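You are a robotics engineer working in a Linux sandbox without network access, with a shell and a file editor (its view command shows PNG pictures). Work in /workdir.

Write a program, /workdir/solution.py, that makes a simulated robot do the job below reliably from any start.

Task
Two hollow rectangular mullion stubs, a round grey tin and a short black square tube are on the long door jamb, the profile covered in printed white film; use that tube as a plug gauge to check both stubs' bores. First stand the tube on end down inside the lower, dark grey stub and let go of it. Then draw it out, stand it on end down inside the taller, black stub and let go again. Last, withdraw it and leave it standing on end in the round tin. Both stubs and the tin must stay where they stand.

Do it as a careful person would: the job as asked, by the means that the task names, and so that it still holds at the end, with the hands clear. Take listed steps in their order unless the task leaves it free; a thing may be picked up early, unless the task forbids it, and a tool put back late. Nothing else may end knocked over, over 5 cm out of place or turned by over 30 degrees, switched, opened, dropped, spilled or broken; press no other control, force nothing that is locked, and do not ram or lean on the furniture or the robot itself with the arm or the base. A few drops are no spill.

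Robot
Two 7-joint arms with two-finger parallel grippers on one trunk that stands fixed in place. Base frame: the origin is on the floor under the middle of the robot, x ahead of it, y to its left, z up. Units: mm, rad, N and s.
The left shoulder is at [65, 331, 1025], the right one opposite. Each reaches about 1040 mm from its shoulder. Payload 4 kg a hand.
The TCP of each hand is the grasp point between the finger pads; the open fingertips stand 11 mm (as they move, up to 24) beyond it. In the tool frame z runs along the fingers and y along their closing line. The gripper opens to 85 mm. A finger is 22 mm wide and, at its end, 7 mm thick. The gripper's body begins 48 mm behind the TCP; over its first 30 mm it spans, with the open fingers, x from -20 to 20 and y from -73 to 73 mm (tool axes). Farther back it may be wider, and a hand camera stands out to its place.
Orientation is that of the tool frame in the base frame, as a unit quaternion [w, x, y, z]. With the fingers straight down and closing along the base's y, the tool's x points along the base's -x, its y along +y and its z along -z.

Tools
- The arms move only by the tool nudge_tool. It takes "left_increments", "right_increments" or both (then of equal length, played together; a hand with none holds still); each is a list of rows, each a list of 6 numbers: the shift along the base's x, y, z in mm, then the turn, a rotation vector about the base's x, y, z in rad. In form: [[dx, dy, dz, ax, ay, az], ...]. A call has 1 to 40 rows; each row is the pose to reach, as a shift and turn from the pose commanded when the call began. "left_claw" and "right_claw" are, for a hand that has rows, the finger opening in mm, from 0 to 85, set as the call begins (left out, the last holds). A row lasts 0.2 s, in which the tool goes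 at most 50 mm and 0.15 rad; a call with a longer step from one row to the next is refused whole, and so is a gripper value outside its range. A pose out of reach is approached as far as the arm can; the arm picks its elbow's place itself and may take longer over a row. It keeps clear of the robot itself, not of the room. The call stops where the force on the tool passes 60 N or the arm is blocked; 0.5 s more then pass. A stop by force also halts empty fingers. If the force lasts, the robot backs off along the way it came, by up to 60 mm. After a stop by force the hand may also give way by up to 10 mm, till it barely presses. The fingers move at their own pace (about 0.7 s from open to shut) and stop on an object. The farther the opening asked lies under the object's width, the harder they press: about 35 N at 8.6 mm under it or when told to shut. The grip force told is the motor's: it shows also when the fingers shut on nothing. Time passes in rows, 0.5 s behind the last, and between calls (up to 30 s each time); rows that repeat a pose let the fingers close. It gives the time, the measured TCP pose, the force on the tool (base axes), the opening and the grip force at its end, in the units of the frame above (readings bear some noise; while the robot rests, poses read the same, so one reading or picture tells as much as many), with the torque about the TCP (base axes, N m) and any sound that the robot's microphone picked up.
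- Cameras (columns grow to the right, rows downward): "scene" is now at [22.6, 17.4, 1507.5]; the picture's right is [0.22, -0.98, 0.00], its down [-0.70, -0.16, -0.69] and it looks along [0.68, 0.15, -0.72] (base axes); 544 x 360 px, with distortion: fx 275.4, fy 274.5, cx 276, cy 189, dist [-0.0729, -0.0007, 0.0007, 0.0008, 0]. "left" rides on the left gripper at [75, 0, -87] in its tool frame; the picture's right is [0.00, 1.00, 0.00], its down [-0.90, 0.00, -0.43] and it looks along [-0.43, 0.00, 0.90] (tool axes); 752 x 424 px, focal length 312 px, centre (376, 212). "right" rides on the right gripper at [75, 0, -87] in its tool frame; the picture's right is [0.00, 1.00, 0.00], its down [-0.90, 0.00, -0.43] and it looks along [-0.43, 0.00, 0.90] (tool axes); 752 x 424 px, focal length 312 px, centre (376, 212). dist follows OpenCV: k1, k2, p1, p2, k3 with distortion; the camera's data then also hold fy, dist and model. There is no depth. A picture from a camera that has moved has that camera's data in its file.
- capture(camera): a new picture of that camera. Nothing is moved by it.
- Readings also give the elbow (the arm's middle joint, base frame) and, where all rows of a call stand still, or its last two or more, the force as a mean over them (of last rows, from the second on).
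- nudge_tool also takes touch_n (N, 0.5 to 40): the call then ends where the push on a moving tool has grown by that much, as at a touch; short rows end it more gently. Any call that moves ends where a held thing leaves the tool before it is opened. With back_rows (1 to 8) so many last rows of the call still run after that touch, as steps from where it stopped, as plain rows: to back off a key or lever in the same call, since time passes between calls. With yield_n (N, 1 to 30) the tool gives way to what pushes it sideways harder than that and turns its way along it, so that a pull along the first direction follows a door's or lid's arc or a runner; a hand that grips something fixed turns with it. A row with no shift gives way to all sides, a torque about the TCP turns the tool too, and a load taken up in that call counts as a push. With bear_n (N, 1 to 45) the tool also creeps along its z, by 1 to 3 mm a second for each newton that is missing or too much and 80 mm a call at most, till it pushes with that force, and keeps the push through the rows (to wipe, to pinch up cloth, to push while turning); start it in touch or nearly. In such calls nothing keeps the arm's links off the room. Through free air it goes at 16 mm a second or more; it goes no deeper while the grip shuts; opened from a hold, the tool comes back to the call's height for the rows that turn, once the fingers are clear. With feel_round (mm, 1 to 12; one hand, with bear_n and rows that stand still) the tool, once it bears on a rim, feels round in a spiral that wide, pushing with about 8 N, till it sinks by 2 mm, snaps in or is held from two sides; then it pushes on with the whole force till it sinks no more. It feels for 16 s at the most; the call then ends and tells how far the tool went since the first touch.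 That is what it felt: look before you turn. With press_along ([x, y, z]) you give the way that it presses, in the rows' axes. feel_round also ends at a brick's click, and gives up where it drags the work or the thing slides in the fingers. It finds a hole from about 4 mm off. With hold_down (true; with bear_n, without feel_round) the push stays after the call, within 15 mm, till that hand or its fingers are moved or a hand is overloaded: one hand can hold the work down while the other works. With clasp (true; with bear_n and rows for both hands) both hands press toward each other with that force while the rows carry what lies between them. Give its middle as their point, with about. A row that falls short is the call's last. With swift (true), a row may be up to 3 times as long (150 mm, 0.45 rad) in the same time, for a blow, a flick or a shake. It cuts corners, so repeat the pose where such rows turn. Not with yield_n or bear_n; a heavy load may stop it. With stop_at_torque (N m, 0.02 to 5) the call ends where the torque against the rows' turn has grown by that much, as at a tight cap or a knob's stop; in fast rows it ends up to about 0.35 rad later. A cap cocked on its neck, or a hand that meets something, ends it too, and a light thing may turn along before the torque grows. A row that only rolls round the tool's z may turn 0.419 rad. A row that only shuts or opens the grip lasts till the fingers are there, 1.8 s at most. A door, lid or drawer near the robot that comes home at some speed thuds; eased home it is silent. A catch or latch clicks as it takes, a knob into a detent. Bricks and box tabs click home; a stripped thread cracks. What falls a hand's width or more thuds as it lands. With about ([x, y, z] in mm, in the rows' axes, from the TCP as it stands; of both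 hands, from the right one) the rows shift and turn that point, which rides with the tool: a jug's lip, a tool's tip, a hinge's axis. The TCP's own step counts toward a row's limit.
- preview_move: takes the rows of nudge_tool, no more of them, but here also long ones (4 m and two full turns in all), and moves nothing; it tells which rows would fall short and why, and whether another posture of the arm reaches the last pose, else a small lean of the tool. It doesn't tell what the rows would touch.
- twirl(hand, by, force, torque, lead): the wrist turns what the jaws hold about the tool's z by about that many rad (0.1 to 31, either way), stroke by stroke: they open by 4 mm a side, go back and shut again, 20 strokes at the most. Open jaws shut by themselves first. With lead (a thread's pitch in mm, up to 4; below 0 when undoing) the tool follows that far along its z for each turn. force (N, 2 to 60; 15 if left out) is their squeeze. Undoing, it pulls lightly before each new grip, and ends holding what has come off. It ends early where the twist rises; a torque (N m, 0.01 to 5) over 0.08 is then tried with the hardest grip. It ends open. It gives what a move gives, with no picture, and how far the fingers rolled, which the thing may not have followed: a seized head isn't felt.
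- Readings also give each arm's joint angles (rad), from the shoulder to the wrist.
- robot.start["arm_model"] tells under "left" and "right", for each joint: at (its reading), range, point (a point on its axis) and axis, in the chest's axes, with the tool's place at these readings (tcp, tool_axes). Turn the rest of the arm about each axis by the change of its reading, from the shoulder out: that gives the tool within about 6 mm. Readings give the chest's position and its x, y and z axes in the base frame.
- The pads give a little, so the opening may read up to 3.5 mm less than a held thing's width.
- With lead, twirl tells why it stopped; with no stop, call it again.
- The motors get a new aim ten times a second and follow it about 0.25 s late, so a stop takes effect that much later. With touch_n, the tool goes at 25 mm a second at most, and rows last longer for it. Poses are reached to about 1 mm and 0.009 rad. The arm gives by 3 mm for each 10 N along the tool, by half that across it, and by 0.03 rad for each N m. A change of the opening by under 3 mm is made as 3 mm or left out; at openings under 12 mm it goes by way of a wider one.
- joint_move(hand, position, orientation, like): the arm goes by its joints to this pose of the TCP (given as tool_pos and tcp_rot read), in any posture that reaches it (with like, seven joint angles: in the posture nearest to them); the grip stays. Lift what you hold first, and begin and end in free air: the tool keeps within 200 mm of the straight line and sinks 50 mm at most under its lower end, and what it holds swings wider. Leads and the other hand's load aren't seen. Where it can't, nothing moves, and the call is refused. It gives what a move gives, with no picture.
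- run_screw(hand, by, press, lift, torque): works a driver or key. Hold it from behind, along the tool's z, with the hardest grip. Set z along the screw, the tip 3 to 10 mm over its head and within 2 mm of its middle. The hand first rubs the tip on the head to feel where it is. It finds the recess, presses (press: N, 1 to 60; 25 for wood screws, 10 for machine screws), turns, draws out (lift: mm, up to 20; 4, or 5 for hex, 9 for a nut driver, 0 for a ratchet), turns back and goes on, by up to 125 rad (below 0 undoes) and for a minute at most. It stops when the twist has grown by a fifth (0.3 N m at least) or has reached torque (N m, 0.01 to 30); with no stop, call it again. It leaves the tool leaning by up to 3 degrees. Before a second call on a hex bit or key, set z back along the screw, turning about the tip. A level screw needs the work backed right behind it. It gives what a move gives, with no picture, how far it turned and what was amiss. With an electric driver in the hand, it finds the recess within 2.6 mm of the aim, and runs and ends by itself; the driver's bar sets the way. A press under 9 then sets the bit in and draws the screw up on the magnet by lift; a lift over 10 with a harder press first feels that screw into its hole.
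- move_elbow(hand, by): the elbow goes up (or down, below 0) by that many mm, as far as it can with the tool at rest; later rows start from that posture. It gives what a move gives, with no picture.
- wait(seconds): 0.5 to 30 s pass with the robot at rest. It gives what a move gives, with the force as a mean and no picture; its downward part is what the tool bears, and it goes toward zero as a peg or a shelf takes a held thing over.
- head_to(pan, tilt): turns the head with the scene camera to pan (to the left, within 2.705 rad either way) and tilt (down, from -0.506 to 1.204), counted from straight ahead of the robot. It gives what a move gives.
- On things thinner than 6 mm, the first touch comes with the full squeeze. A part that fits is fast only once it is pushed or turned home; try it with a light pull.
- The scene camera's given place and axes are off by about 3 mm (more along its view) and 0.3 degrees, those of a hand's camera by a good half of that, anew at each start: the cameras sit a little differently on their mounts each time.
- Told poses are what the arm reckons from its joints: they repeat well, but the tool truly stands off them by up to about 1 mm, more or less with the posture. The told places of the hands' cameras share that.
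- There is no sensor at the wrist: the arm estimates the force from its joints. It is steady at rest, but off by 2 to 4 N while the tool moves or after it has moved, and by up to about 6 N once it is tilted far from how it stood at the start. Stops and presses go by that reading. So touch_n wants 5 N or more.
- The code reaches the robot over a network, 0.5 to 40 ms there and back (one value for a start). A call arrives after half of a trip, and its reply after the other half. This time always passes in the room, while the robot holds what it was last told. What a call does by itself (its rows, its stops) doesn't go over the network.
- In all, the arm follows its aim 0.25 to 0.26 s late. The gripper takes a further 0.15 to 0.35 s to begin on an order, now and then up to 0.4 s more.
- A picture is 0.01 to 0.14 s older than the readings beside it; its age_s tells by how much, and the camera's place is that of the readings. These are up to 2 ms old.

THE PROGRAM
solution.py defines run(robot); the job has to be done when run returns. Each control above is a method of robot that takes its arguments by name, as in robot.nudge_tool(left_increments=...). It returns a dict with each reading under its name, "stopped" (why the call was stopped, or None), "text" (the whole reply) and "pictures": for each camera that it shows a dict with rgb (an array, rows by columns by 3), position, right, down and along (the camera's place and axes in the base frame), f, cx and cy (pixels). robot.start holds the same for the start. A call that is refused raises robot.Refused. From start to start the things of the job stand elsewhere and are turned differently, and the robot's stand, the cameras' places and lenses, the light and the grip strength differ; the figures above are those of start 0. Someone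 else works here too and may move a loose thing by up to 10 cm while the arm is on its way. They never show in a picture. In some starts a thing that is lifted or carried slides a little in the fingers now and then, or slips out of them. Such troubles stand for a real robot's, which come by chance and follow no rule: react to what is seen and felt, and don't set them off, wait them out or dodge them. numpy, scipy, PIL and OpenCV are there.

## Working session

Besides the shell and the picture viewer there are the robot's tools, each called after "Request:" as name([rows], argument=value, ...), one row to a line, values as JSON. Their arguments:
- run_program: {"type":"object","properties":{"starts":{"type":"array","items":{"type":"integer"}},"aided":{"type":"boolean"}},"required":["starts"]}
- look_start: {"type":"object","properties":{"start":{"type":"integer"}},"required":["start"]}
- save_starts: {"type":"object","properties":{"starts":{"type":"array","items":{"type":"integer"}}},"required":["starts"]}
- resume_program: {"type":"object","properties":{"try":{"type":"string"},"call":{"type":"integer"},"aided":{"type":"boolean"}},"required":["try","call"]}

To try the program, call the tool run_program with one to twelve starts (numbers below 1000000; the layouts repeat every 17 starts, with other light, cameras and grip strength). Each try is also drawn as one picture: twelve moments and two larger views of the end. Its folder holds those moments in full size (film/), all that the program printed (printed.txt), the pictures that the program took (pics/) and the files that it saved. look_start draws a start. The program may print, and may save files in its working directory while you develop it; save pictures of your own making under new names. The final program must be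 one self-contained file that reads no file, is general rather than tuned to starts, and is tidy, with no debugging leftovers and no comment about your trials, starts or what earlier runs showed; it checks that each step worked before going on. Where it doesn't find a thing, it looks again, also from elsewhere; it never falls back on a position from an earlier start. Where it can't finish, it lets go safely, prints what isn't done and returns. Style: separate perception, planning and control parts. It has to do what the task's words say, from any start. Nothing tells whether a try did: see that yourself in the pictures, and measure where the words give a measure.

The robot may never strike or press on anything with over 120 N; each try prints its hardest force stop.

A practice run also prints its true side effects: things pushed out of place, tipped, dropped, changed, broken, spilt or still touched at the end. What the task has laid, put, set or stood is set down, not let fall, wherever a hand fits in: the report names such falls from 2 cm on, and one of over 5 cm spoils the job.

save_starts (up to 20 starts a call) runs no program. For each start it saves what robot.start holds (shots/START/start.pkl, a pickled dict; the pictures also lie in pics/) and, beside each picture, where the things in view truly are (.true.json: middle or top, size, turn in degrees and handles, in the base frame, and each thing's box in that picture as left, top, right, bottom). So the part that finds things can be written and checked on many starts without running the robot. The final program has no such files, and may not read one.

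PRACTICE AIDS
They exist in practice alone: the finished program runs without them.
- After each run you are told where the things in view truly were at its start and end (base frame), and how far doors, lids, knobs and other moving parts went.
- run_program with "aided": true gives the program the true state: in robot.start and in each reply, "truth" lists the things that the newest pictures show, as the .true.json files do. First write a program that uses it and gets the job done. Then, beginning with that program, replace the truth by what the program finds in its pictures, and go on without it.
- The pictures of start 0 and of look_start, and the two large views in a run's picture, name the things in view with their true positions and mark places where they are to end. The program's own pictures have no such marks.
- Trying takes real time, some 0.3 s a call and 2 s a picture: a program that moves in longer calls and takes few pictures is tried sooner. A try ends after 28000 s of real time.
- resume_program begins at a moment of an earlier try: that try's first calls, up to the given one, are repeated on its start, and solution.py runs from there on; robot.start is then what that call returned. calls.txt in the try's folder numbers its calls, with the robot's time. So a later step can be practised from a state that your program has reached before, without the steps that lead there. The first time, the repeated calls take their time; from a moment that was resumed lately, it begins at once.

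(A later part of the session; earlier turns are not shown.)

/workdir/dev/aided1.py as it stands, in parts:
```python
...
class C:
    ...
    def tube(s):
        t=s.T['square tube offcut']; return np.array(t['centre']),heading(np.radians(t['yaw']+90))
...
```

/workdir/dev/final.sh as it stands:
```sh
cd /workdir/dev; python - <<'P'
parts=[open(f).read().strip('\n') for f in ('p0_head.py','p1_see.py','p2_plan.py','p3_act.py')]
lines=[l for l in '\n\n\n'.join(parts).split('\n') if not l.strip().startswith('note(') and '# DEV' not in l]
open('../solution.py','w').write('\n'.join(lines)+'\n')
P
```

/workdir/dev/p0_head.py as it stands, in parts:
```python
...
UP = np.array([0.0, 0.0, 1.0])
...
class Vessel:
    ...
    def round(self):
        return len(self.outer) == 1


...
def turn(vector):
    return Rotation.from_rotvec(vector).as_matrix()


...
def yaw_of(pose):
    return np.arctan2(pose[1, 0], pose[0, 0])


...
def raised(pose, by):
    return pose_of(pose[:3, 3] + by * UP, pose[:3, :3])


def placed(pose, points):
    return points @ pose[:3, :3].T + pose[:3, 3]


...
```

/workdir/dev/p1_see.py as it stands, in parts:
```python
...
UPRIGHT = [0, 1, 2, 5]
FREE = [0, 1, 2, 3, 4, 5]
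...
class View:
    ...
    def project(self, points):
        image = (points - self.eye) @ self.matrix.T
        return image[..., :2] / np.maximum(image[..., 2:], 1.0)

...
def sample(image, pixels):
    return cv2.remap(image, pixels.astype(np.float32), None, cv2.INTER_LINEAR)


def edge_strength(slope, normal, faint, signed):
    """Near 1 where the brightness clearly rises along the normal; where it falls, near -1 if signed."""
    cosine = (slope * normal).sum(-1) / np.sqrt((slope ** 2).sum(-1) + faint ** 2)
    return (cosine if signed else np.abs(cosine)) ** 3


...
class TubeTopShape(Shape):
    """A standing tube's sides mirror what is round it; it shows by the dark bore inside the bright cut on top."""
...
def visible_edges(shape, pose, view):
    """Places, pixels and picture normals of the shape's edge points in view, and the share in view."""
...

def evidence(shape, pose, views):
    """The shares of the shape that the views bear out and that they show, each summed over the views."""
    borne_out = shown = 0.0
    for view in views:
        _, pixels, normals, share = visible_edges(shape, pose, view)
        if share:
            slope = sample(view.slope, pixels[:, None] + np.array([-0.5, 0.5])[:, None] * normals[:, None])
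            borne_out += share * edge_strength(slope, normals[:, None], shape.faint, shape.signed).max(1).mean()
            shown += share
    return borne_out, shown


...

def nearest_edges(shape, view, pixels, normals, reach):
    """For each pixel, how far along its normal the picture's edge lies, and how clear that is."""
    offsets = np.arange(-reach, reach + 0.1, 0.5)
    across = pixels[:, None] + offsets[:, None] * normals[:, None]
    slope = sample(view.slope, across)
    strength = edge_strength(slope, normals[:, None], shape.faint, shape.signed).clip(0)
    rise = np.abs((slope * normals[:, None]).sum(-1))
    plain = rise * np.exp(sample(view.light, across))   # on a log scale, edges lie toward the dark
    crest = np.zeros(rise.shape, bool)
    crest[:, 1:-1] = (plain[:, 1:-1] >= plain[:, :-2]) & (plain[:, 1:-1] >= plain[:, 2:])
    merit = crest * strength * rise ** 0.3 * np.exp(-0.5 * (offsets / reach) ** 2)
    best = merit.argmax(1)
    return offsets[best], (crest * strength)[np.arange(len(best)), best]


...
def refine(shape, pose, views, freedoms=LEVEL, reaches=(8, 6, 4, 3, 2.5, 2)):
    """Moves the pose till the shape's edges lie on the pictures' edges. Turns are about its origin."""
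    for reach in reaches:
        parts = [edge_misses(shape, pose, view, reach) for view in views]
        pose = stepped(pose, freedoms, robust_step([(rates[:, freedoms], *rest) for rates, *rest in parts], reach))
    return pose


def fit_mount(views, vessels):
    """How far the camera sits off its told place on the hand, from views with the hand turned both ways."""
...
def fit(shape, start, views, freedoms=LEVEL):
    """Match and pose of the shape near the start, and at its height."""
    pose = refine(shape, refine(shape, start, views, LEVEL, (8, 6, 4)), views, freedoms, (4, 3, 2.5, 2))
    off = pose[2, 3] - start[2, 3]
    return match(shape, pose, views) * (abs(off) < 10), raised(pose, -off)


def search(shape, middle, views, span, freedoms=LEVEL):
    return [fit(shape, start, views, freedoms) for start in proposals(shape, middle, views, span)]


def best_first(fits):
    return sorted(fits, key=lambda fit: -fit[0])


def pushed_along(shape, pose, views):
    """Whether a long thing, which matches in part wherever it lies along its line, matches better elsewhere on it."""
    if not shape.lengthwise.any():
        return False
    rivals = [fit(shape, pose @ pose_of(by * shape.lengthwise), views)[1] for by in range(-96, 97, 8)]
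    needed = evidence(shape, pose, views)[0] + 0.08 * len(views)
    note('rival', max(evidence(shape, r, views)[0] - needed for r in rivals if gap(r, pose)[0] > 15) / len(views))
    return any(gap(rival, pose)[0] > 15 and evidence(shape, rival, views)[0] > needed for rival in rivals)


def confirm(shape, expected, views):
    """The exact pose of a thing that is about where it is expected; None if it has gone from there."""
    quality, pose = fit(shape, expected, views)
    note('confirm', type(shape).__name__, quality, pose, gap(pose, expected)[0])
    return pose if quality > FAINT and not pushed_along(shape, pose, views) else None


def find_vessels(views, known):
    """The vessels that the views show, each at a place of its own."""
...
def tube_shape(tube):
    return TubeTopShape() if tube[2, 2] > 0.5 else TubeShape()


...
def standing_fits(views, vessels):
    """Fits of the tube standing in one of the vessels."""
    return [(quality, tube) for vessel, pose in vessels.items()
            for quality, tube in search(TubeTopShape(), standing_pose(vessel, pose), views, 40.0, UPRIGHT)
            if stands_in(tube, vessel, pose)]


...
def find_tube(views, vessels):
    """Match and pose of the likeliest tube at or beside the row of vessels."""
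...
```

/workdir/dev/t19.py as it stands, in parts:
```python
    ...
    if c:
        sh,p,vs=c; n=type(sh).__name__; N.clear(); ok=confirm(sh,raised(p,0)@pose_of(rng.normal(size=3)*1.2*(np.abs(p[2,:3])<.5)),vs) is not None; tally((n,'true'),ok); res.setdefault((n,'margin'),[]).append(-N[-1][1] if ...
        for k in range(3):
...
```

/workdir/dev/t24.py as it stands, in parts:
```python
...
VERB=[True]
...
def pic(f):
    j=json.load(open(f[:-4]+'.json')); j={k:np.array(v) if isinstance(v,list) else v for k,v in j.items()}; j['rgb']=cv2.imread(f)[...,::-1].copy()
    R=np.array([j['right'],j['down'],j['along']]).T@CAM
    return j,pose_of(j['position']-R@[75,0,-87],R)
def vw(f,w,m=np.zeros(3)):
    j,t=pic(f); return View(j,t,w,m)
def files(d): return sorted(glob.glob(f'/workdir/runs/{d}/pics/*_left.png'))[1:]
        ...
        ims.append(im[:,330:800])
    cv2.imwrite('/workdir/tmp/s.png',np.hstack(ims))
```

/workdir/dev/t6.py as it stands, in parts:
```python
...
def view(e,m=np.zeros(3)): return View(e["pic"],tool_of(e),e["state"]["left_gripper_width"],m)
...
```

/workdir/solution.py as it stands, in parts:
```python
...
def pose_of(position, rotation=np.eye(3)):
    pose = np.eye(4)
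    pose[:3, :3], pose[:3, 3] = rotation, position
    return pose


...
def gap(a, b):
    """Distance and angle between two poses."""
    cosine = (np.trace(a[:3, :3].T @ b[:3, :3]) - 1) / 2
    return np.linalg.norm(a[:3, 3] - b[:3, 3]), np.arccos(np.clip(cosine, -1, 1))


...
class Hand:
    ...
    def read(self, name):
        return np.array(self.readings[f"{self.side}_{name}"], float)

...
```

```bash
cd /workdir/dev; python - <<'E'
s=open('p1_see.py').read()
a=s.index('def evidence('); b=s.index('def nearest_edges')
s=s[:a]+'''def edge_support(shape, pose, view):
    """How well the view bears out each edge point that it shows, and the share of them that it shows."""
    _, pixels, normals, share = visible_edges(shape, pose, view)
    if not share:
        return np.zeros(1), 0.0
    slope = sample(view.slope, pixels[:, None] + np.array([-0.5, 0.5])[:, None] * normals[:, None])
    return edge_strength(slope, normals[:, None], shape.faint, shape.signed).max(1), share


def match(shape, pose, views):
    """How well the views bear out the shape at this pose, up to 1. A glimpse counts for less."""
    supports, shares = zip(*(edge_support(shape, pose, view) for view in views))
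    return shape.worth * np.dot(shares, [support.mean() for support in supports]) / (sum(shares) + 0.1)


'''+s[b:]
a=s.index('def pushed_along('); b=s.index('def confirm')
s=s[:a]+'''def pushed_along(shape, pose, views):
    """Whether a long thing, which matches in part anywhere on its line, matches much better elsewhere on it."""
    def points_borne_out(at):
        return sum(edge_support(shape, at, view)[0].sum() for view in views)

    if not shape.lengthwise.any():
        return False
    rivals = [fit(shape, pose @ pose_of(by * shape.lengthwise), views)[1] for by in range(-96, 97, 8)]
    needed = 1.25 * points_borne_out(pose)
    return any(gap(rival, pose)[0] > 15 and points_borne_out(rival) > needed for rival in rivals)


'''+s[b:]
open('p1_see.py','w').write(s)
E
sh final.sh; cd ..; python -m py_compile solution.py; awk 'length>120' solution.py; grep -c 'note(' solution.py; md5sum solution.py; cd dev; sed -i "s/-N\[-1\]\[1\] if N\[-1\]\[0\]=='rival' else N\[0\]\[2\]/N[0][2]/" t19.py; python t19.py $(ls ../runs | grep -E '^0(10|11)_start' | sed -E 's/^0*([0-9]+)_start/\1_/')
```

```text
0
41c0dcf87d3237d7d21c38b4a635c897  solution.py
('StubShape', 'along') 24 1.0
('StubShape', 'margin') 24 [0.43 0.46 0.46 0.5 ]
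('StubShape', 'moved') 72 0.99
('StubShape', 'true') 24 1.0
('TinShape', 'margin') 13 [0.47 0.47 0.48 0.5 ]
('TinShape', 'moved') 39 0.97
('TinShape', 'true') 13 1.0
('TubeShape', 'along') 25 0.92
('TubeShape', 'margin') 25 [0.32 0.39 0.41 0.46]
('TubeShape', 'moved') 75 0.97
('TubeShape', 'true') 25 0.96
('TubeTopShape', 'margin') 31 [0.09 0.12 0.6  0.6 ]
('TubeTopShape', 'moved') 93 0.98
('TubeTopShape', 'true') 31 0.94
```

Request:
run_program(starts=[1040,1041,1042,1043,1044,1045,1046,1047,1048])

```text
start 1040: the program ran to its end; ended at 210 s after 117 calls; force stops 0; side effects: none; picture: runs/013_start1040/film.png
truly, at the start (base frame, mm): square tube offcut middle [544.0, 322.0, 990.0], turned -92.0 degrees; short mullion stub bore top [322.0, 112.0, 975.0], turned -44.0 degrees; black mullion stub bore top [429.0, 207.0, 975.0], turned -123.0 degrees; scrap tin top [650.0, 439.0, 979.0], turned -45.0 degrees; short mullion stub middle [325.0, 109.0, 997.0], turned -44.0 degrees; black mullion stub middle [427.0, 204.0, 1007.0], turned -123.0 degrees; jamb end channel middle [231.0, 16.0, 959.0], slid to 7.0 (shut 0.0, open 20.0); scrap tin middle [650.0, 439.0, 1005.0], turned -45.0 degrees; white wedge middle [665.0, 99.0, 935.0], turned -45.0 degrees; front jamb screw middle [707.0, 495.0, 964.0], turned -45.0 degrees; black head profile middle [330.0, 794.0, 952.0], turned -45.0 degrees
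truly, at the end (base frame, mm): square tube offcut middle [650.0, 438.0, 1054.0], turned 45.0 degrees; short mullion stub bore top [322.0, 112.0, 975.0], turned -44.0 degrees; black mullion stub bore top [429.0, 207.0, 975.0], turned -123.0 degrees; scrap tin top [650.0, 439.0, 979.0], turned -45.0 degrees; black mullion stub middle [427.0, 204.0, 1007.0], turned -123.0 degrees; jamb end channel middle [231.0, 16.0, 959.0], slid to 7.0 (shut 0.0, open 20.0); short mullion stub middle [325.0, 109.0, 997.0], turned -44.0 degrees; black head profile middle [330.0, 794.0, 952.0], turned -45.0 degrees; scrap tin middle [650.0, 439.0, 1005.0], turned -45.0 degrees; long grey offcut middle [443.0, -336.0, 805.0], turned -35.0 degrees; driver bit middle [502.0, -243.0, 810.0], turned 49.0 degrees; driver bit middle [510.0, -250.0, 810.0], turned 49.0 degrees
truly, parts that move: jamb end channel slides from 0 (shut) to 20 (open) mm: 7 at the start, 7 to 7 on the way, 7 at the end
Both bores are checked and the tube stands in the tin.

start 1041: the program ran to its end; ended at 210 s after 118 calls; force stops 0; side effects: none; picture: runs/013_start1041/film.png
truly, at the start (base frame, mm): square tube offcut middle [471.0, 282.0, 990.0], turned 5.0 degrees; short mullion stub bore top [252.0, 41.0, 975.0], turned -44.0 degrees; black mullion stub bore top [365.0, 129.0, 975.0], turned -123.0 degrees; scrap tin top [553.0, 382.0, 979.0], turned 137.0 degrees; black mullion stub middle [363.0, 125.0, 1007.0], turned -123.0 degrees; short mullion stub middle [255.0, 38.0, 997.0], turned -44.0 degrees; scrap tin middle [553.0, 382.0, 1005.0], turned 137.0 degrees; jamb end channel middle [160.0, -55.0, 959.0], slid to 7.0 (shut 0.0, open 20.0); white wedge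 middle [594.0, 29.0, 935.0], turned -45.0 degrees; black head profile middle [260.0, 723.0, 952.0], turned -45.0 degrees; front jamb screw middle [636.0, 425.0, 964.0], turned -45.0 degrees
truly, at the end (base frame, mm): square tube offcut middle [554.0, 381.0, 1054.0], turned 135.0 degrees; short mullion stub bore top [252.0, 41.0, 975.0], turned -44.0 degrees; black mullion stub bore top [365.0, 129.0, 975.0], turned -123.0 degrees; scrap tin top [553.0, 382.0, 979.0], turned 137.0 degrees; scrap tin middle [553.0, 382.0, 1005.0], turned 137.0 degrees; short mullion stub middle [255.0, 38.0, 997.0], turned -44.0 degrees; jamb end channel middle [160.0, -55.0, 959.0], slid to 7.0 (shut 0.0, open 20.0); black head profile middle [260.0, 723.0, 952.0], turned -45.0 degrees; black mullion stub middle [363.0, 125.0, 1007.0], turned -123.0 degrees; driver bit middle [431.0, -314.0, 810.0], turned 49.0 degrees; short black offcut middle [464.0, -274.0, 812.0], turned 61.0 degrees; driver bit middle [439.0, -321.0, 810.0], turned 49.0 degrees; small bit box middle [435.0, -318.0, 807.0], turned -41.0 degrees; tall white offcut middle [481.0, -324.0, 815.0], turned -26.0 degrees; teal tapping block middle [499.0, -264.0, 813.0], turned -25.0 degrees; long grey offcut middle [372.0, -407.0, 805.0], turned -35.0 degrees
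truly, parts that move: jamb end channel slides from 0 (shut) to 20 (open) mm: 7 at the start, 7 to 7 on the way, 7 at the end
Both bores are checked and the tube stands in the tin.

start 1042: the program ran to its end; ended at 173 s after 91 calls; force stops 0; side effects: none; picture: runs/013_start1042/film.png
truly, at the start (base frame, mm): square tube offcut middle [472.0, 274.0, 990.0], turned 20.0 degrees; short mullion stub bore top [287.0, 76.0, 975.0], turned -44.0 degrees; black mullion stub bore top [371.0, 150.0, 975.0], turned 16.0 degrees; scrap tin top [581.0, 377.0, 979.0], turned -124.0 degrees; short mullion stub middle [290.0, 73.0, 997.0], turned -44.0 degrees; black mullion stub middle [375.0, 151.0, 1007.0], turned 16.0 degrees; jamb end channel middle [196.0, -20.0, 959.0], slid to 7.0 (shut 0.0, open 20.0); scrap tin middle [581.0, 377.0, 1005.0], turned -124.0 degrees; white wedge middle [629.0, 64.0, 935.0], turned -45.0 degrees; black head profile middle [295.0, 758.0, 952.0], turned -45.0 degrees
truly, at the end (base frame, mm): square tube offcut middle [579.0, 378.0, 1054.0], turned -134.0 degrees; short mullion stub bore top [287.0, 76.0, 975.0], turned -44.0 degrees; black mullion stub bore top [371.0, 150.0, 975.0], turned 17.0 degrees; scrap tin top [581.0, 377.0, 979.0], turned -124.0 degrees; jamb end channel middle [196.0, -20.0, 959.0], slid to 7.0 (shut 0.0, open 20.0); scrap tin middle [581.0, 377.0, 1005.0], turned -124.0 degrees; short mullion stub middle [290.0, 73.0, 997.0], turned -44.0 degrees; black head profile middle [295.0, 758.0, 952.0], turned -45.0 degrees; black mullion stub middle [375.0, 151.0, 1007.0], turned 17.0 degrees; driver bit middle [466.0, -278.0, 810.0], turned 49.0 degrees; driver bit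 middle [474.0, -286.0, 810.0], turned 49.0 degrees; long grey offcut middle [407.0, -371.0, 805.0], turned -35.0 degrees; short black offcut middle [500.0, -239.0, 812.0], turned 61.0 degrees; small bit box middle [471.0, -282.0, 807.0], turned -41.0 degrees; tall white offcut middle [516.0, -289.0, 815.0], turned -26.0 degrees
truly, parts that move: jamb end channel slides from 0 (shut) to 20 (open) mm: 7 at the start, 7 to 7 on the way, 7 at the end
Both bores are checked and the tube stands in the tin.

start 1043: the program ran to its end; ended at 161 s after 91 calls; force stops 0; side effects: none; picture: runs/013_start1043/film.png
truly, at the start (base frame, mm): square tube offcut middle [509.0, 297.0, 990.0], turned 45.0 degrees; short mullion stub bore top [287.0, 76.0, 975.0], turned -44.0 degrees; black mullion stub bore top [386.0, 180.0, 975.0], turned -45.0 degrees; scrap tin top [615.0, 403.0, 979.0], turned -45.0 degrees; short mullion stub middle [290.0, 74.0, 997.0], turned -44.0 degrees; black mullion stub middle [389.0, 177.0, 1007.0], turned -45.0 degrees; jamb end channel middle [196.0, -20.0, 959.0], slid to 7.0 (shut 0.0, open 20.0); scrap tin middle [615.0, 403.0, 1005.0], turned -45.0 degrees; white wedge middle [629.0, 64.0, 935.0], turned -45.0 degrees; black head profile middle [295.0, 758.0, 952.0], turned -45.0 degrees
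truly, at the end (base frame, mm): square tube offcut middle [614.0, 402.0, 1054.0], turned 135.0 degrees; short mullion stub bore top [287.0, 76.0, 975.0], turned -44.0 degrees; black mullion stub bore top [386.0, 180.0, 975.0], turned -45.0 degrees; scrap tin top [615.0, 403.0, 979.0], turned -45.0 degrees; jamb end channel middle [196.0, -20.0, 959.0], slid to 7.0 (shut 0.0, open 20.0); short mullion stub middle [290.0, 74.0, 997.0], turned -44.0 degrees; black head profile middle [295.0, 758.0, 952.0], turned -45.0 degrees; black mullion stub middle [389.0, 177.0, 1007.0], turned -45.0 degrees; scrap tin middle [615.0, 403.0, 1005.0], turned -45.0 degrees; driver bit middle [466.0, -278.0, 810.0], turned 49.0 degrees; driver bit middle [475.0, -285.0, 810.0], turned 49.0 degrees; long grey offcut middle [408.0, -371.0, 805.0], turned -35.0 degrees; short black offcut middle [500.0, -239.0, 812.0], turned 61.0 degrees; small bit box middle [471.0, -282.0, 807.0], turned -41.0 degrees; tall white offcut middle [516.0, -288.0, 815.0], turned -26.0 degrees
truly, parts that move: jamb end channel slides from 0 (shut) to 20 (open) mm: 7 at the start, 7 to 7 on the way, 7 at the end
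Both bores are checked and the tube stands in the tin.

start 1044: the program ran to its end; ended at 168 s after 92 calls; force stops 0; side effects: none; picture: runs/013_start1044/film.png
truly, at the start (base frame, mm): square tube offcut middle [528.0, 304.0, 990.0], turned -93.0 degrees; short mullion stub bore top [322.0, 112.0, 975.0], turned -44.0 degrees; black mullion stub bore top [378.0, 190.0, 975.0], turned -38.0 degrees; scrap tin top [605.0, 428.0, 979.0], turned 137.0 degrees; short mullion stub middle [325.0, 109.0, 997.0], turned -44.0 degrees; black mullion stub middle [381.0, 187.0, 1007.0], turned -38.0 degrees; jamb end channel middle [231.0, 16.0, 959.0], slid to 7.0 (shut 0.0, open 20.0); scrap tin middle [605.0, 428.0, 1005.0], turned 137.0 degrees; black head profile middle [331.0, 794.0, 952.0], turned -45.0 degrees; white wedge middle [665.0, 99.0, 935.0], turned -45.0 degrees
truly, at the end (base frame, mm): square tube offcut middle [605.0, 427.0, 1054.0], turned 45.0 degrees; short mullion stub bore top [322.0, 112.0, 975.0], turned -44.0 degrees; black mullion stub bore top [378.0, 190.0, 975.0], turned -38.0 degrees; scrap tin top [605.0, 428.0, 979.0], turned 137.0 degrees; black mullion stub middle [381.0, 187.0, 1007.0], turned -38.0 degrees; scrap tin middle [605.0, 428.0, 1005.0], turned 137.0 degrees; jamb end channel middle [231.0, 16.0, 959.0], slid to 7.0 (shut 0.0, open 20.0); short mullion stub middle [325.0, 109.0, 997.0], turned -44.0 degrees; black head profile middle [331.0, 794.0, 952.0], turned -45.0 degrees; long grey offcut middle [443.0, -336.0, 805.0], turned -35.0 degrees; driver bit middle [502.0, -243.0, 810.0], turned 49.0 degrees; driver bit middle [510.0, -250.0, 810.0], turned 49.0 degrees
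truly, parts that move: jamb end channel slides from 0 (shut) to 20 (open) mm: 7 at the start, 7 to 7 on the way, 7 at the end
Both bores are checked and the tube stands in the tin.

start 1045: the program ran to its end; ended at 238 s after 115 calls; force stops 0; side effects: none; picture: runs/013_start1045/film.png
truly, at the start (base frame, mm): square tube offcut middle [544.0, 332.0, 990.0], turned 45.0 degrees; short mullion stub bore top [322.0, 112.0, 975.0], turned -44.0 degrees; scrap tin top [620.0, 421.0, 979.0], turned -78.0 degrees; short mullion stub middle [325.0, 109.0, 997.0], turned -44.0 degrees; black mullion stub middle [443.0, 225.0, 1007.0], turned -156.0 degrees; jamb end channel middle [231.0, 16.0, 959.0], slid to 7.0 (shut 0.0, open 20.0); white wedge middle [665.0, 99.0, 935.0], turned -45.0 degrees; scrap tin middle [620.0, 421.0, 1005.0], turned -78.0 degrees; short black offcut middle [535.0, -203.0, 812.0], turned 61.0 degrees; teal tapping block middle [569.0, -193.0, 813.0], turned -25.0 degrees
truly, at the end (base frame, mm): square tube offcut middle [620.0, 420.0, 1054.0], turned 135.0 degrees; short mullion stub bore top [322.0, 112.0, 975.0], turned -44.0 degrees; black mullion stub bore top [446.0, 226.0, 975.0], turned -156.0 degrees; scrap tin top [620.0, 421.0, 979.0], turned -78.0 degrees; black mullion stub middle [443.0, 225.0, 1007.0], turned -156.0 degrees; jamb end channel middle [231.0, 16.0, 959.0], slid to 7.0 (shut 0.0, open 20.0); scrap tin middle [620.0, 421.0, 1005.0], turned -78.0 degrees; short mullion stub middle [325.0, 109.0, 997.0], turned -44.0 degrees; black head profile middle [331.0, 794.0, 952.0], turned -45.0 degrees; long grey offcut middle [443.0, -336.0, 805.0], turned -35.0 degrees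; driver bit middle [502.0, -243.0, 810.0], turned 49.0 degrees; driver bit middle [510.0, -250.0, 810.0], turned 49.0 degrees
truly, parts that move: jamb end channel slides from 0 (shut) to 20 (open) mm: 7 at the start, 7 to 7 on the way, 7 at the end
Setback: the tube isn't where it was.
Setback: the tube isn't where it was.
Both bores are checked and the tube stands in the tin.

start 1046: the program ran to its end; ended at 178 s after 92 calls; force stops 0; side effects: none; picture: runs/013_start1046/film.png
truly, at the start (base frame, mm): square tube offcut middle [544.0, 403.0, 990.0], turned 45.0 degrees; short mullion stub bore top [322.0, 182.0, 975.0], turned -44.0 degrees; black mullion stub bore top [456.0, 340.0, 975.0], turned 11.0 degrees; scrap tin top [646.0, 464.0, 979.0], turned -22.0 degrees; black mullion stub middle [460.0, 340.0, 1007.0], turned 11.0 degrees; short mullion stub middle [325.0, 180.0, 997.0], turned -44.0 degrees; jamb end channel middle [231.0, 86.0, 959.0], slid to 7.0 (shut 0.0, open 20.0); white wedge middle [665.0, 170.0, 935.0], turned -45.0 degrees; scrap tin middle [646.0, 464.0, 1005.0], turned -22.0 degrees; short black offcut middle [535.0, -132.0, 812.0], turned 61.0 degrees; teal tapping block middle [569.0, -122.0, 813.0], turned -25.0 degrees; driver bit middle [502.0, -172.0, 810.0], turned 49.0 degrees; driver bit middle [510.0, -179.0, 810.0], turned 49.0 degrees; tall white offcut middle [551.0, -182.0, 815.0], turned -26.0 degrees; small bit box middle [506.0, -176.0, 807.0], turned -41.0 degrees; tall white offcut middle [582.0, -190.0, 815.0], turned -26.0 degrees
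truly, at the end (base frame, mm): square tube offcut middle [646.0, 463.0, 1054.0], turned -135.0 degrees; short mullion stub bore top [322.0, 182.0, 975.0], turned -44.0 degrees; scrap tin top [646.0, 464.0, 979.0], turned -22.0 degrees; black mullion stub middle [460.0, 340.0, 1007.0], turned 11.0 degrees; short mullion stub middle [325.0, 180.0, 997.0], turned -44.0 degrees; scrap tin middle [646.0, 464.0, 1005.0], turned -22.0 degrees; long grey offcut middle [443.0, -265.0, 805.0], turned -35.0 degrees; jamb end channel middle [231.0, 86.0, 959.0], slid to 7.0 (shut 0.0, open 20.0); long thin white offcut middle [450.0, -313.0, 802.0], turned -30.0 degrees
truly, parts that move: jamb end channel slides from 0 (shut) to 20 (open) mm: 7 at the start, 7 to 7 on the way, 7 at the end
Both bores are checked and the tube stands in the tin.

start 1047: the program ran to its end; ended at 177 s after 92 calls; force stops 0; side effects: none; picture: runs/013_start1047/film.png
truly, at the start (base frame, mm): square tube offcut middle [544.0, 365.0, 990.0], turned -53.0 degrees; short mullion stub bore top [322.0, 112.0, 975.0], turned -44.0 degrees; black mullion stub bore top [422.0, 205.0, 975.0], turned -170.0 degrees; scrap tin top [641.0, 460.0, 979.0], turned -43.0 degrees; short mullion stub middle [325.0, 109.0, 997.0], turned -44.0 degrees; black mullion stub middle [418.0, 204.0, 1007.0], turned -170.0 degrees; jamb end channel middle [231.0, 16.0, 959.0], slid to 7.0 (shut 0.0, open 20.0); scrap tin middle [641.0, 460.0, 1005.0], turned -43.0 degrees; black head profile middle [331.0, 794.0, 952.0], turned -45.0 degrees; white wedge middle [665.0, 99.0, 935.0], turned -45.0 degrees
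truly, at the end (base frame, mm): square tube offcut middle [641.0, 460.0, 1054.0], turned 45.0 degrees; short mullion stub bore top [322.0, 112.0, 975.0], turned -44.0 degrees; black mullion stub bore top [422.0, 205.0, 975.0], turned -170.0 degrees; scrap tin top [641.0, 460.0, 979.0], turned -43.0 degrees; black mullion stub middle [418.0, 204.0, 1007.0], turned -170.0 degrees; jamb end channel middle [231.0, 16.0, 959.0], slid to 7.0 (shut 0.0, open 20.0); scrap tin middle [641.0, 460.0, 1005.0], turned -43.0 degrees; short mullion stub middle [325.0, 109.0, 997.0], turned -44.0 degrees; black head profile middle [331.0, 794.0, 952.0], turned -45.0 degrees; long grey offcut middle [443.0, -336.0, 805.0], turned -35.0 degrees; driver bit middle [502.0, -243.0, 810.0], turned 49.0 degrees; driver bit middle [510.0, -250.0, 810.0], turned 49.0 degrees
truly, parts that move: jamb end channel slides from 0 (shut) to 20 (open) mm: 7 at the start, 7 to 7 on the way, 7 at the end
Both bores are checked and the tube stands in the tin.

start 1048: the program ran to its end; ended at 229 s after 116 calls; force stops 0; side effects: none; picture: runs/013_start1048/film.png
truly, at the start (base frame, mm): square tube offcut middle [568.0, 332.0, 990.0], turned 42.0 degrees; short mullion stub bore top [322.0, 112.0, 975.0], turned -44.0 degrees; black mullion stub bore top [456.0, 244.0, 975.0], turned 48.0 degrees; scrap tin top [614.0, 417.0, 979.0], turned -155.0 degrees; short mullion stub middle [325.0, 109.0, 997.0], turned -44.0 degrees; black mullion stub middle [459.0, 247.0, 1007.0], turned 48.0 degrees; jamb end channel middle [231.0, 16.0, 959.0], slid to 7.0 (shut 0.0, open 20.0); white wedge middle [665.0, 99.0, 935.0], turned -45.0 degrees; scrap tin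 middle [614.0, 417.0, 1005.0], turned -155.0 degrees; short black offcut middle [535.0, -203.0, 812.0], turned 61.0 degrees; teal tapping block middle [569.0, -193.0, 813.0], turned -25.0 degrees
truly, at the end (base frame, mm): square tube offcut middle [611.0, 418.0, 1054.0], turned -135.0 degrees; short mullion stub bore top [322.0, 112.0, 975.0], turned -44.0 degrees; black mullion stub bore top [456.0, 244.0, 975.0], turned 48.0 degrees; scrap tin top [614.0, 417.0, 979.0], turned -155.0 degrees; black mullion stub middle [459.0, 247.0, 1007.0], turned 48.0 degrees; jamb end channel middle [231.0, 16.0, 959.0], slid to 7.0 (shut 0.0, open 20.0); scrap tin middle [614.0, 417.0, 1005.0], turned -155.0 degrees; short mullion stub middle [325.0, 109.0, 997.0], turned -44.0 degrees; black head profile middle [331.0, 794.0, 952.0], turned -45.0 degrees; long grey offcut middle [443.0, -336.0, 805.0], turned -35.0 degrees; driver bit middle [502.0, -243.0, 810.0], turned 49.0 degrees; driver bit middle [510.0, -250.0, 810.0], turned 49.0 degrees
truly, parts that move: jamb end channel slides from 0 (shut) to 20 (open) mm: 7 at the start, 7 to 7 on the way, 7 at the end
Both bores are checked and the tube stands in the tin.
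```

```bash
cd /workdir/dev; cat > t26.py <<'E'
from t24 import *
F=files(sys.argv[1]); VERB[0]=False
v=[vw(f,85) for f in F[:4]]; m=fit_mount(v,find_vessels(v,{})); print('mount',m)
ims=[]
for k in map(int,sys.argv[2:]):
    v=[vw(f,85 if k==7 else 58,m) for f in F[k-3:k]]; V=find_vessels(v,{}); q,tube=find_tube(v,V); h=vw(F[k],58,m); sh=tube_shape(tube)
    print(k,'survey',round(q,2),tube[:3,3],tube[:3,2],'tool',h.tool[:3,3])
    q,p=fit(sh,tube,[h]); R=[fit(sh,p@pose_of(by*UP),[h])[1] for by in range(-96,97,8)]
    cnt=lambda r: edge_support(sh,r,h)[0].sum()
    r=max([r for r in R if gap(r,p)[0]>15],key=cnt)
    print('   ',[(x[:3,3].round(1).tolist(),round(float(cnt(x)),1),round(float(match(sh,x,[h])),2)) for x in (tube,p,r)])
    row=[]
    for x in (p,r):
        im=cv2.imread(F[k]); _,px,nr,_=visible_edges(sh,x,h)
        for a,s in zip(px,edge_support(sh,x,h)[0]): cv2.circle(im,tuple(np.rint(a).astype(int)),2,(0,255,0) if s>.4 else (0,0,255),-1)
        row.append(im[:,250:500])
    ims+=row
cv2.imwrite('/workdir/tmp/s.png',np.hstack(ims))
E
python t26.py 013_start1045 7 11 15; grep -n capture ../runs/013_start1045/calls.txt | cut -d: -f2 | cut -d' ' -f1 | tr '\n' ' '
```

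```text
mount [-0.42 -1.4   0.62]
7 survey 0.57 [547.98 327.85 990.  ] [-0.71  0.71  0.  ] tool [ 523.98  352.27 1089.92]
    [([548.0, 327.9, 990.0], 13.1, 0.2), ([547.8, 330.5, 990.0], 36.6, 0.55), ([566.5, 311.9, 990.0], 31.8, 0.41)]
11 survey 0.42 [  63.03   36.33 1061.3 ] [ 0.97  0.24 -0.  ] tool [ 420.67  285.26 1224.37]
    [([63.0, 36.3, 1061.3], 0.0, 0.0), ([63.0, 36.3, 1061.3], 0.0, 0.0), ([148.2, 58.1, 1061.2], 0.1, 0.0)]
15 survey 0.6 [ 323.73  107.35 1050.  ] [0. 0. 1.] tool [ 446.57  222.44 1180.58]
    [([323.7, 107.4, 1050.0], 0.0, 0.0), ([323.7, 107.4, 1050.0], 0.0, 0.0), ([323.7, 107.4, 954.0], 0.0, 0.0)]
3 5 7 9 11 13 15 19 25 28 36 38 40 44 50 53 61 63 65 69 73 75 77 81 85 87 89 93 99 102 110 112 114 
```

View /workdir/tmp/s.png

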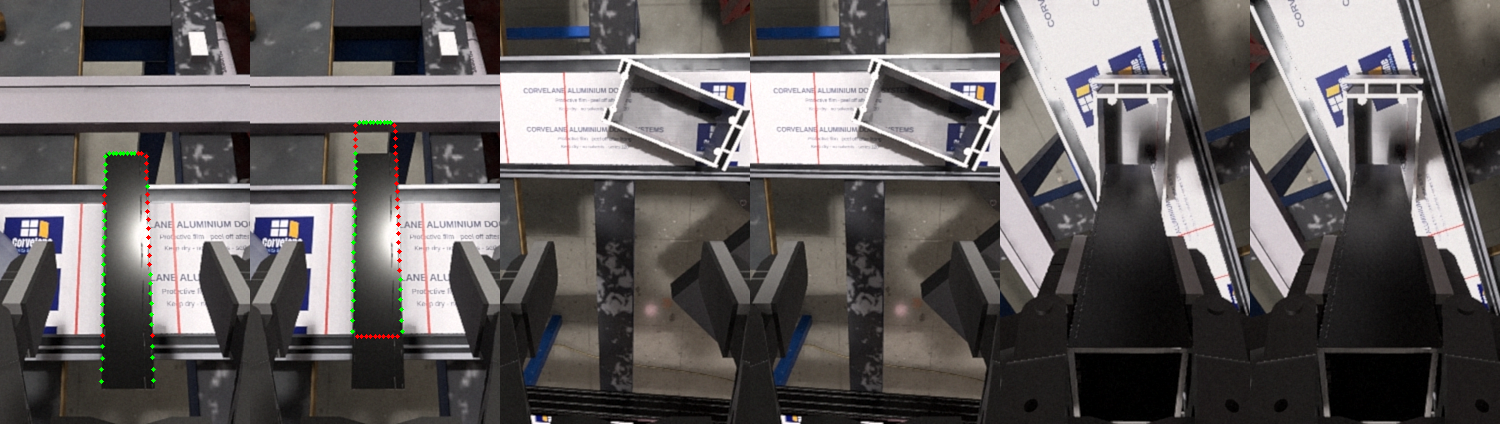

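```bash
cd /workdir/dev; cat > t26.py <<'E'
from t24 import *
F=files(sys.argv[1]); VERB[0]=False
v=[vw(f,85) for f in F[:4]]; m=fit_mount(v,find_vessels(v,{})); V0=find_vessels([vw(f,85,m) for f in F[4:7]],{})
ims=[]
for k in map(int,sys.argv[2:]):
    v=[vw(f,58,m) for f in F[k-3:k]]; fits=best_first(standing_fits(v,V0)); print([(round(float(q),2),t[:3,3].round(1).tolist(),round(np.degrees(yaw_of(t)))) for q,t in fits[:4]])
    q,tube=fits[0]; h=vw(F[k],58,m); sh=tube_shape(tube)
    q,p=fit(sh,tube,[h]); print(k,'tool',h.tool[:3,3],'hover fit',round(q,2),p[:3,3],round(np.degrees(yaw_of(p))))
    s=best_first(search(sh,tube,[h],30.0))[0]; print('   search',round(s[0],2),s[1][:3,3],round(np.degrees(yaw_of(s[1]))))
    row=[]
    for view,f,W in [(x,f,45) for x,f in zip(v,F[k-3:k])]+[(h,F[k],110)]:
        c=view.project(tube[:3,3]+75*UP); S=170/W; M=np.array([[S,0,S*(W-c[0])],[0,S,S*(W-c[1])]]); im=cv2.warpAffine(cv2.imread(f),M,(340,340),flags=cv2.INTER_CUBIC)
        _,px,nr,sh_=visible_edges(sh,tube,view)
        for a,s in zip(px,edge_support(sh,tube,view)[0]): cv2.circle(im,tuple(np.rint(M@[*a,1]).astype(int)),1,(0,255,0) if s>.4 else (0,0,255),-1)
        row.append(im)
    ims.append(np.hstack(row))
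cv2.imwrite('/workdir/tmp/s.png',np.vstack(ims))
E
python t26.py 013_start1045 19 23 27
```

```text
[(0.64, [455.4, 225.6, 1050.0], -156), (0.22, [319.6, 124.7, 1050.0], 45), (0.2, [628.8, 432.9, 1054.0], 46), (0.18, [431.3, 209.1, 1050.0], -141)]
19 tool [ 454.01  224.28 1168.3 ] hover fit 0.23 [ 455.04  228.32 1050.  ] -155
   search 0.6 [ 448.83  225.48 1050.  ] -156
[(0.63, [455.5, 225.2, 1050.0], -156), (0.23, [428.5, 212.8, 1050.0], -156), (0.23, [629.7, 433.2, 1054.0], 45), (0.21, [319.6, 124.4, 1050.0], 45)]
23 tool [ 454.08  226.78 1167.99] hover fit 0.24 [ 452.84  225.09 1050.  ] -156
   search 0.61 [ 449.83  231.93 1050.  ] -156
[(0.65, [455.4, 225.8, 1050.0], -156), (0.23, [430.3, 208.3, 1050.0], -141), (0.23, [629.2, 432.5, 1054.0], 45), (0.22, [304.7, 110.3, 1050.0], 45)]
27 tool [ 455.95  223.59 1167.8 ] hover fit 0.61 [ 454.79  225.64 1050.  ] -156
   search 0.61 [ 454.79  225.64 1050.  ] -156
```

View /workdir/tmp/s.png

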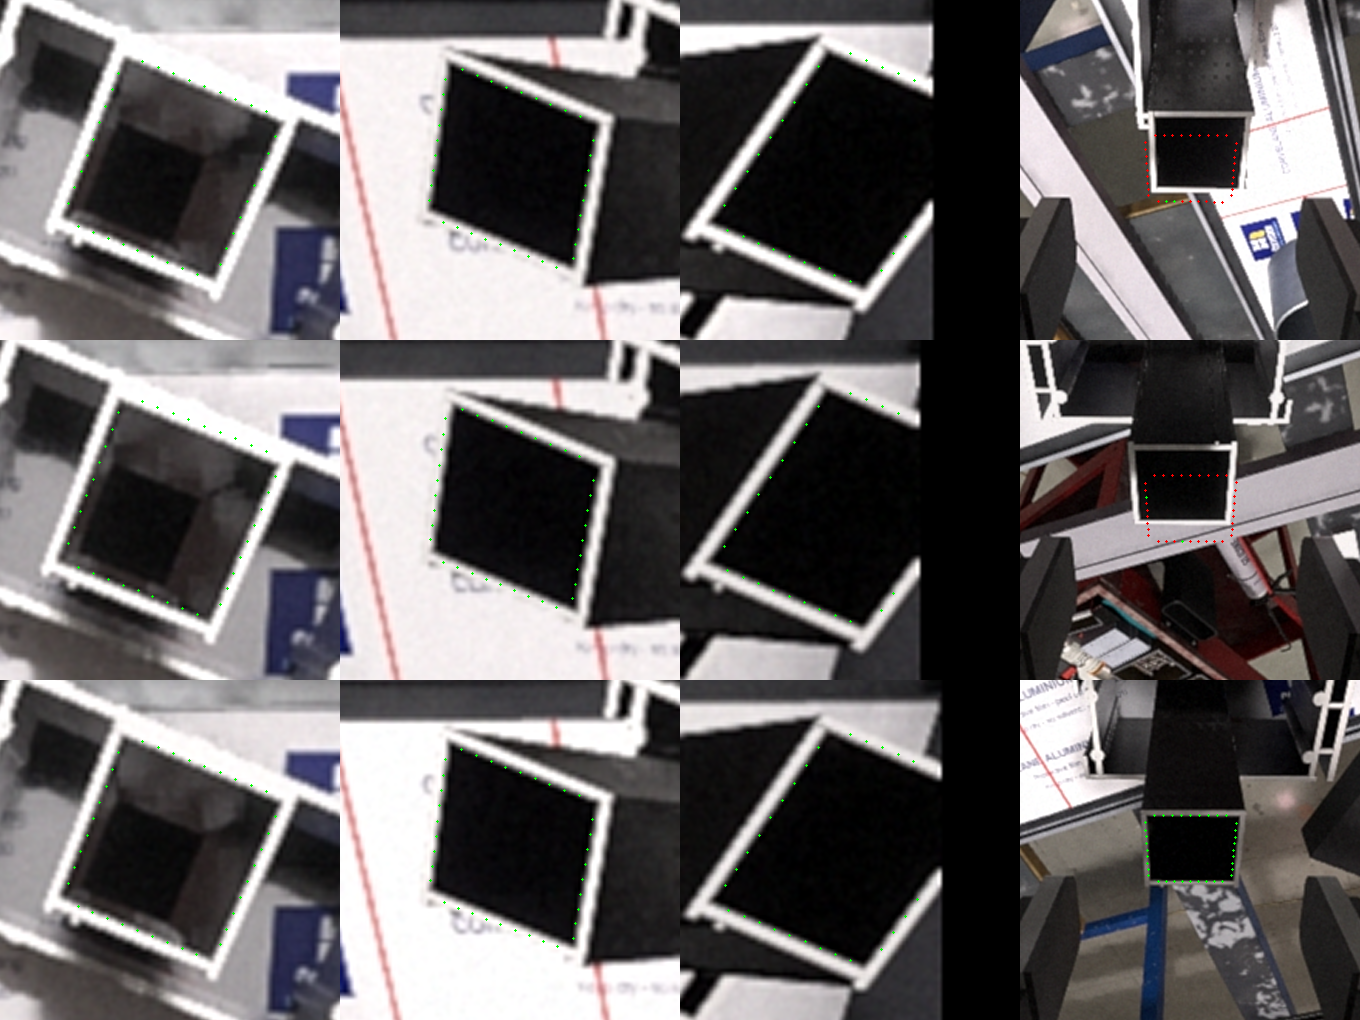

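```bash
cd /workdir/dev; cat > t27.py <<'E'
from t24 import *
F=files(sys.argv[1]); VERB[0]=False
v=[vw(f,85) for f in F[:4]]; m=fit_mount(v,find_vessels(v,{})); V0=find_vessels([vw(f,85,m) for f in F[4:7]],{})
for ve,p in V0.items(): print(ve.name,p[:3,3],round(np.degrees(yaw_of(p))))
sh=TubeTopShape(); base=pose_of([452,227.5,1050],turn(np.radians(-156)*UP))
H=[vw(F[k],58,m) for k in (19,23,27)]; S=[vw(F[k],58,m) for k in (16,17,18)]
for name,vs in (('hover',H),('survey',S),('all',H+S)):
    R=[refine(sh,raised(base,dz),vs,UPRIGHT,(20,14,10,8,6,4,3,2,2)) for dz in (-10,-5,0,5,10)]
    p=max(R,key=lambda p:match(sh,p,vs)); print(name,p[:3,3],round(match(sh,p,vs),2))
p=refine(sh,p,H+S,FREE,(4,3,2,2)); print('free',p[:3,3],p[:3,2],placed(p,75*UP),match(sh,p,H+S))
for k in range(8,31):
    j,t=pic(F[k]); print(k,os.path.basename(F[k])[:3],t[:3,3].round(1),t[:3,2],round(np.degrees(yaw_of(t))))
im=[cv2.imread(F[k]) for k in (14,15,19,27)]
cv2.imwrite('/workdir/tmp/s.png',np.vstack([np.hstack(im[:2]),np.hstack(im[2:])]))
E
python t27.py 013_start1045; sed -n 40,62p ../runs/013_start1045/calls.txt | tr '\n' ';'
```

```text
tin [625.18 417.63 975.  ] 0
black stub [447.58 222.44 975.  ] -156
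grey stub [325.6  107.09 975.  ] -44
hover [ 452.08  229.   1044.94] 0.5
survey [ 455.46  225.6  1049.44] 0.64
all [ 455.3   225.62 1049.57] 0.43
free [ 456.02  224.55 1049.82] [-0.01  0.01  1.  ] [ 455.15  225.6  1124.81] 0.433418447171302
8 032 [ 296.2  211.4 1173.2] [ 0.51 -0.5  -0.71] 136
9 035 [ 315.2  116.8 1174. ] [ 0.5  -0.49 -0.71] 136
10 045 [ 300.   163.7 1223.8] [ 0.17 -0.05 -0.98] -45
11 047 [ 420.7  285.3 1224.4] [ 0.17 -0.05 -0.98] -46
12 049 [ 540.   403.6 1223.3] [ 0.17 -0.04 -0.98] -45
13 054 [ 328.1  107.6 1166.3] [-0. -0. -1.] -133
14 062 [ 469.1  173.1 1180.7] [-0.   -0.01 -1.  ] -156
15 065 [ 446.6  222.4 1180.6] [-0.  0. -1.] -156
16 075 [ 420.1  283.9 1224.3] [ 0.17 -0.04 -0.98] -46
17 077 [ 300.1  163.8 1223.8] [ 0.17 -0.05 -0.98] -45
18 079 [ 539.6  404.2 1225.4] [ 0.17 -0.05 -0.98] -45
19 084 [ 454.   224.3 1168.3] [ 0.19  0.08 -0.98] -156
20 089 [ 420.5  284.1 1224. ] [ 0.17 -0.05 -0.99] -46
21 091 [ 299.9  163.7 1224.2] [ 0.17 -0.04 -0.98] -45
22 093 [ 541.1  405.  1223.4] [ 0.16 -0.06 -0.98] -45
23 099 [ 454.1  226.8 1168. ] [ 0.08 -0.19 -0.98] 114
24 104 [ 420.5  283.7 1223.7] [ 0.17 -0.04 -0.98] -45
25 106 [ 299.5  164.8 1224.4] [ 0.17 -0.04 -0.98] -46
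26 108 [ 540.6  403.5 1224.9] [ 0.16 -0.05 -0.99] -45
27 113 [ 455.9  223.6 1167.8] [-0.09  0.19 -0.98] -65
28 120 [ 663.3  378.2 1181.1] [ 0.15  0.14 -0.98] -135
29 123 [ 624.  417. 1181.] [ 0.14  0.14 -0.98] -135
30 132 [ 540.2  404.3 1224.8] [ 0.17 -0.05 -0.98] -45
40 93.8 s capture;41 98.1 s nudge_tool;42 100.4 s joint_move;43 101.3 s nudge_tool;44 101.3 s capture;45 102.0 s nudge_tool;46 106.3 s nudge_tool;47 108.3 s nudge_tool;48 110.0 s nudge_tool;49 112.3 s nudge_tool;50 112.3 s capture;51 113.1 s nudge_tool;52 114.8 s nudge_tool;53 114.8 s capture;54 115.8 s nudge_tool;55 116.5 s nudge_tool;56 122.0 s nudge_tool;57 123.1 s nudge_tool;58 124.4 s nudge_tool;59 125.3 s nudge_tool;60 131.2 s joint_move;61 131.2 s capture;62 132.7 s nudge_tool;
```

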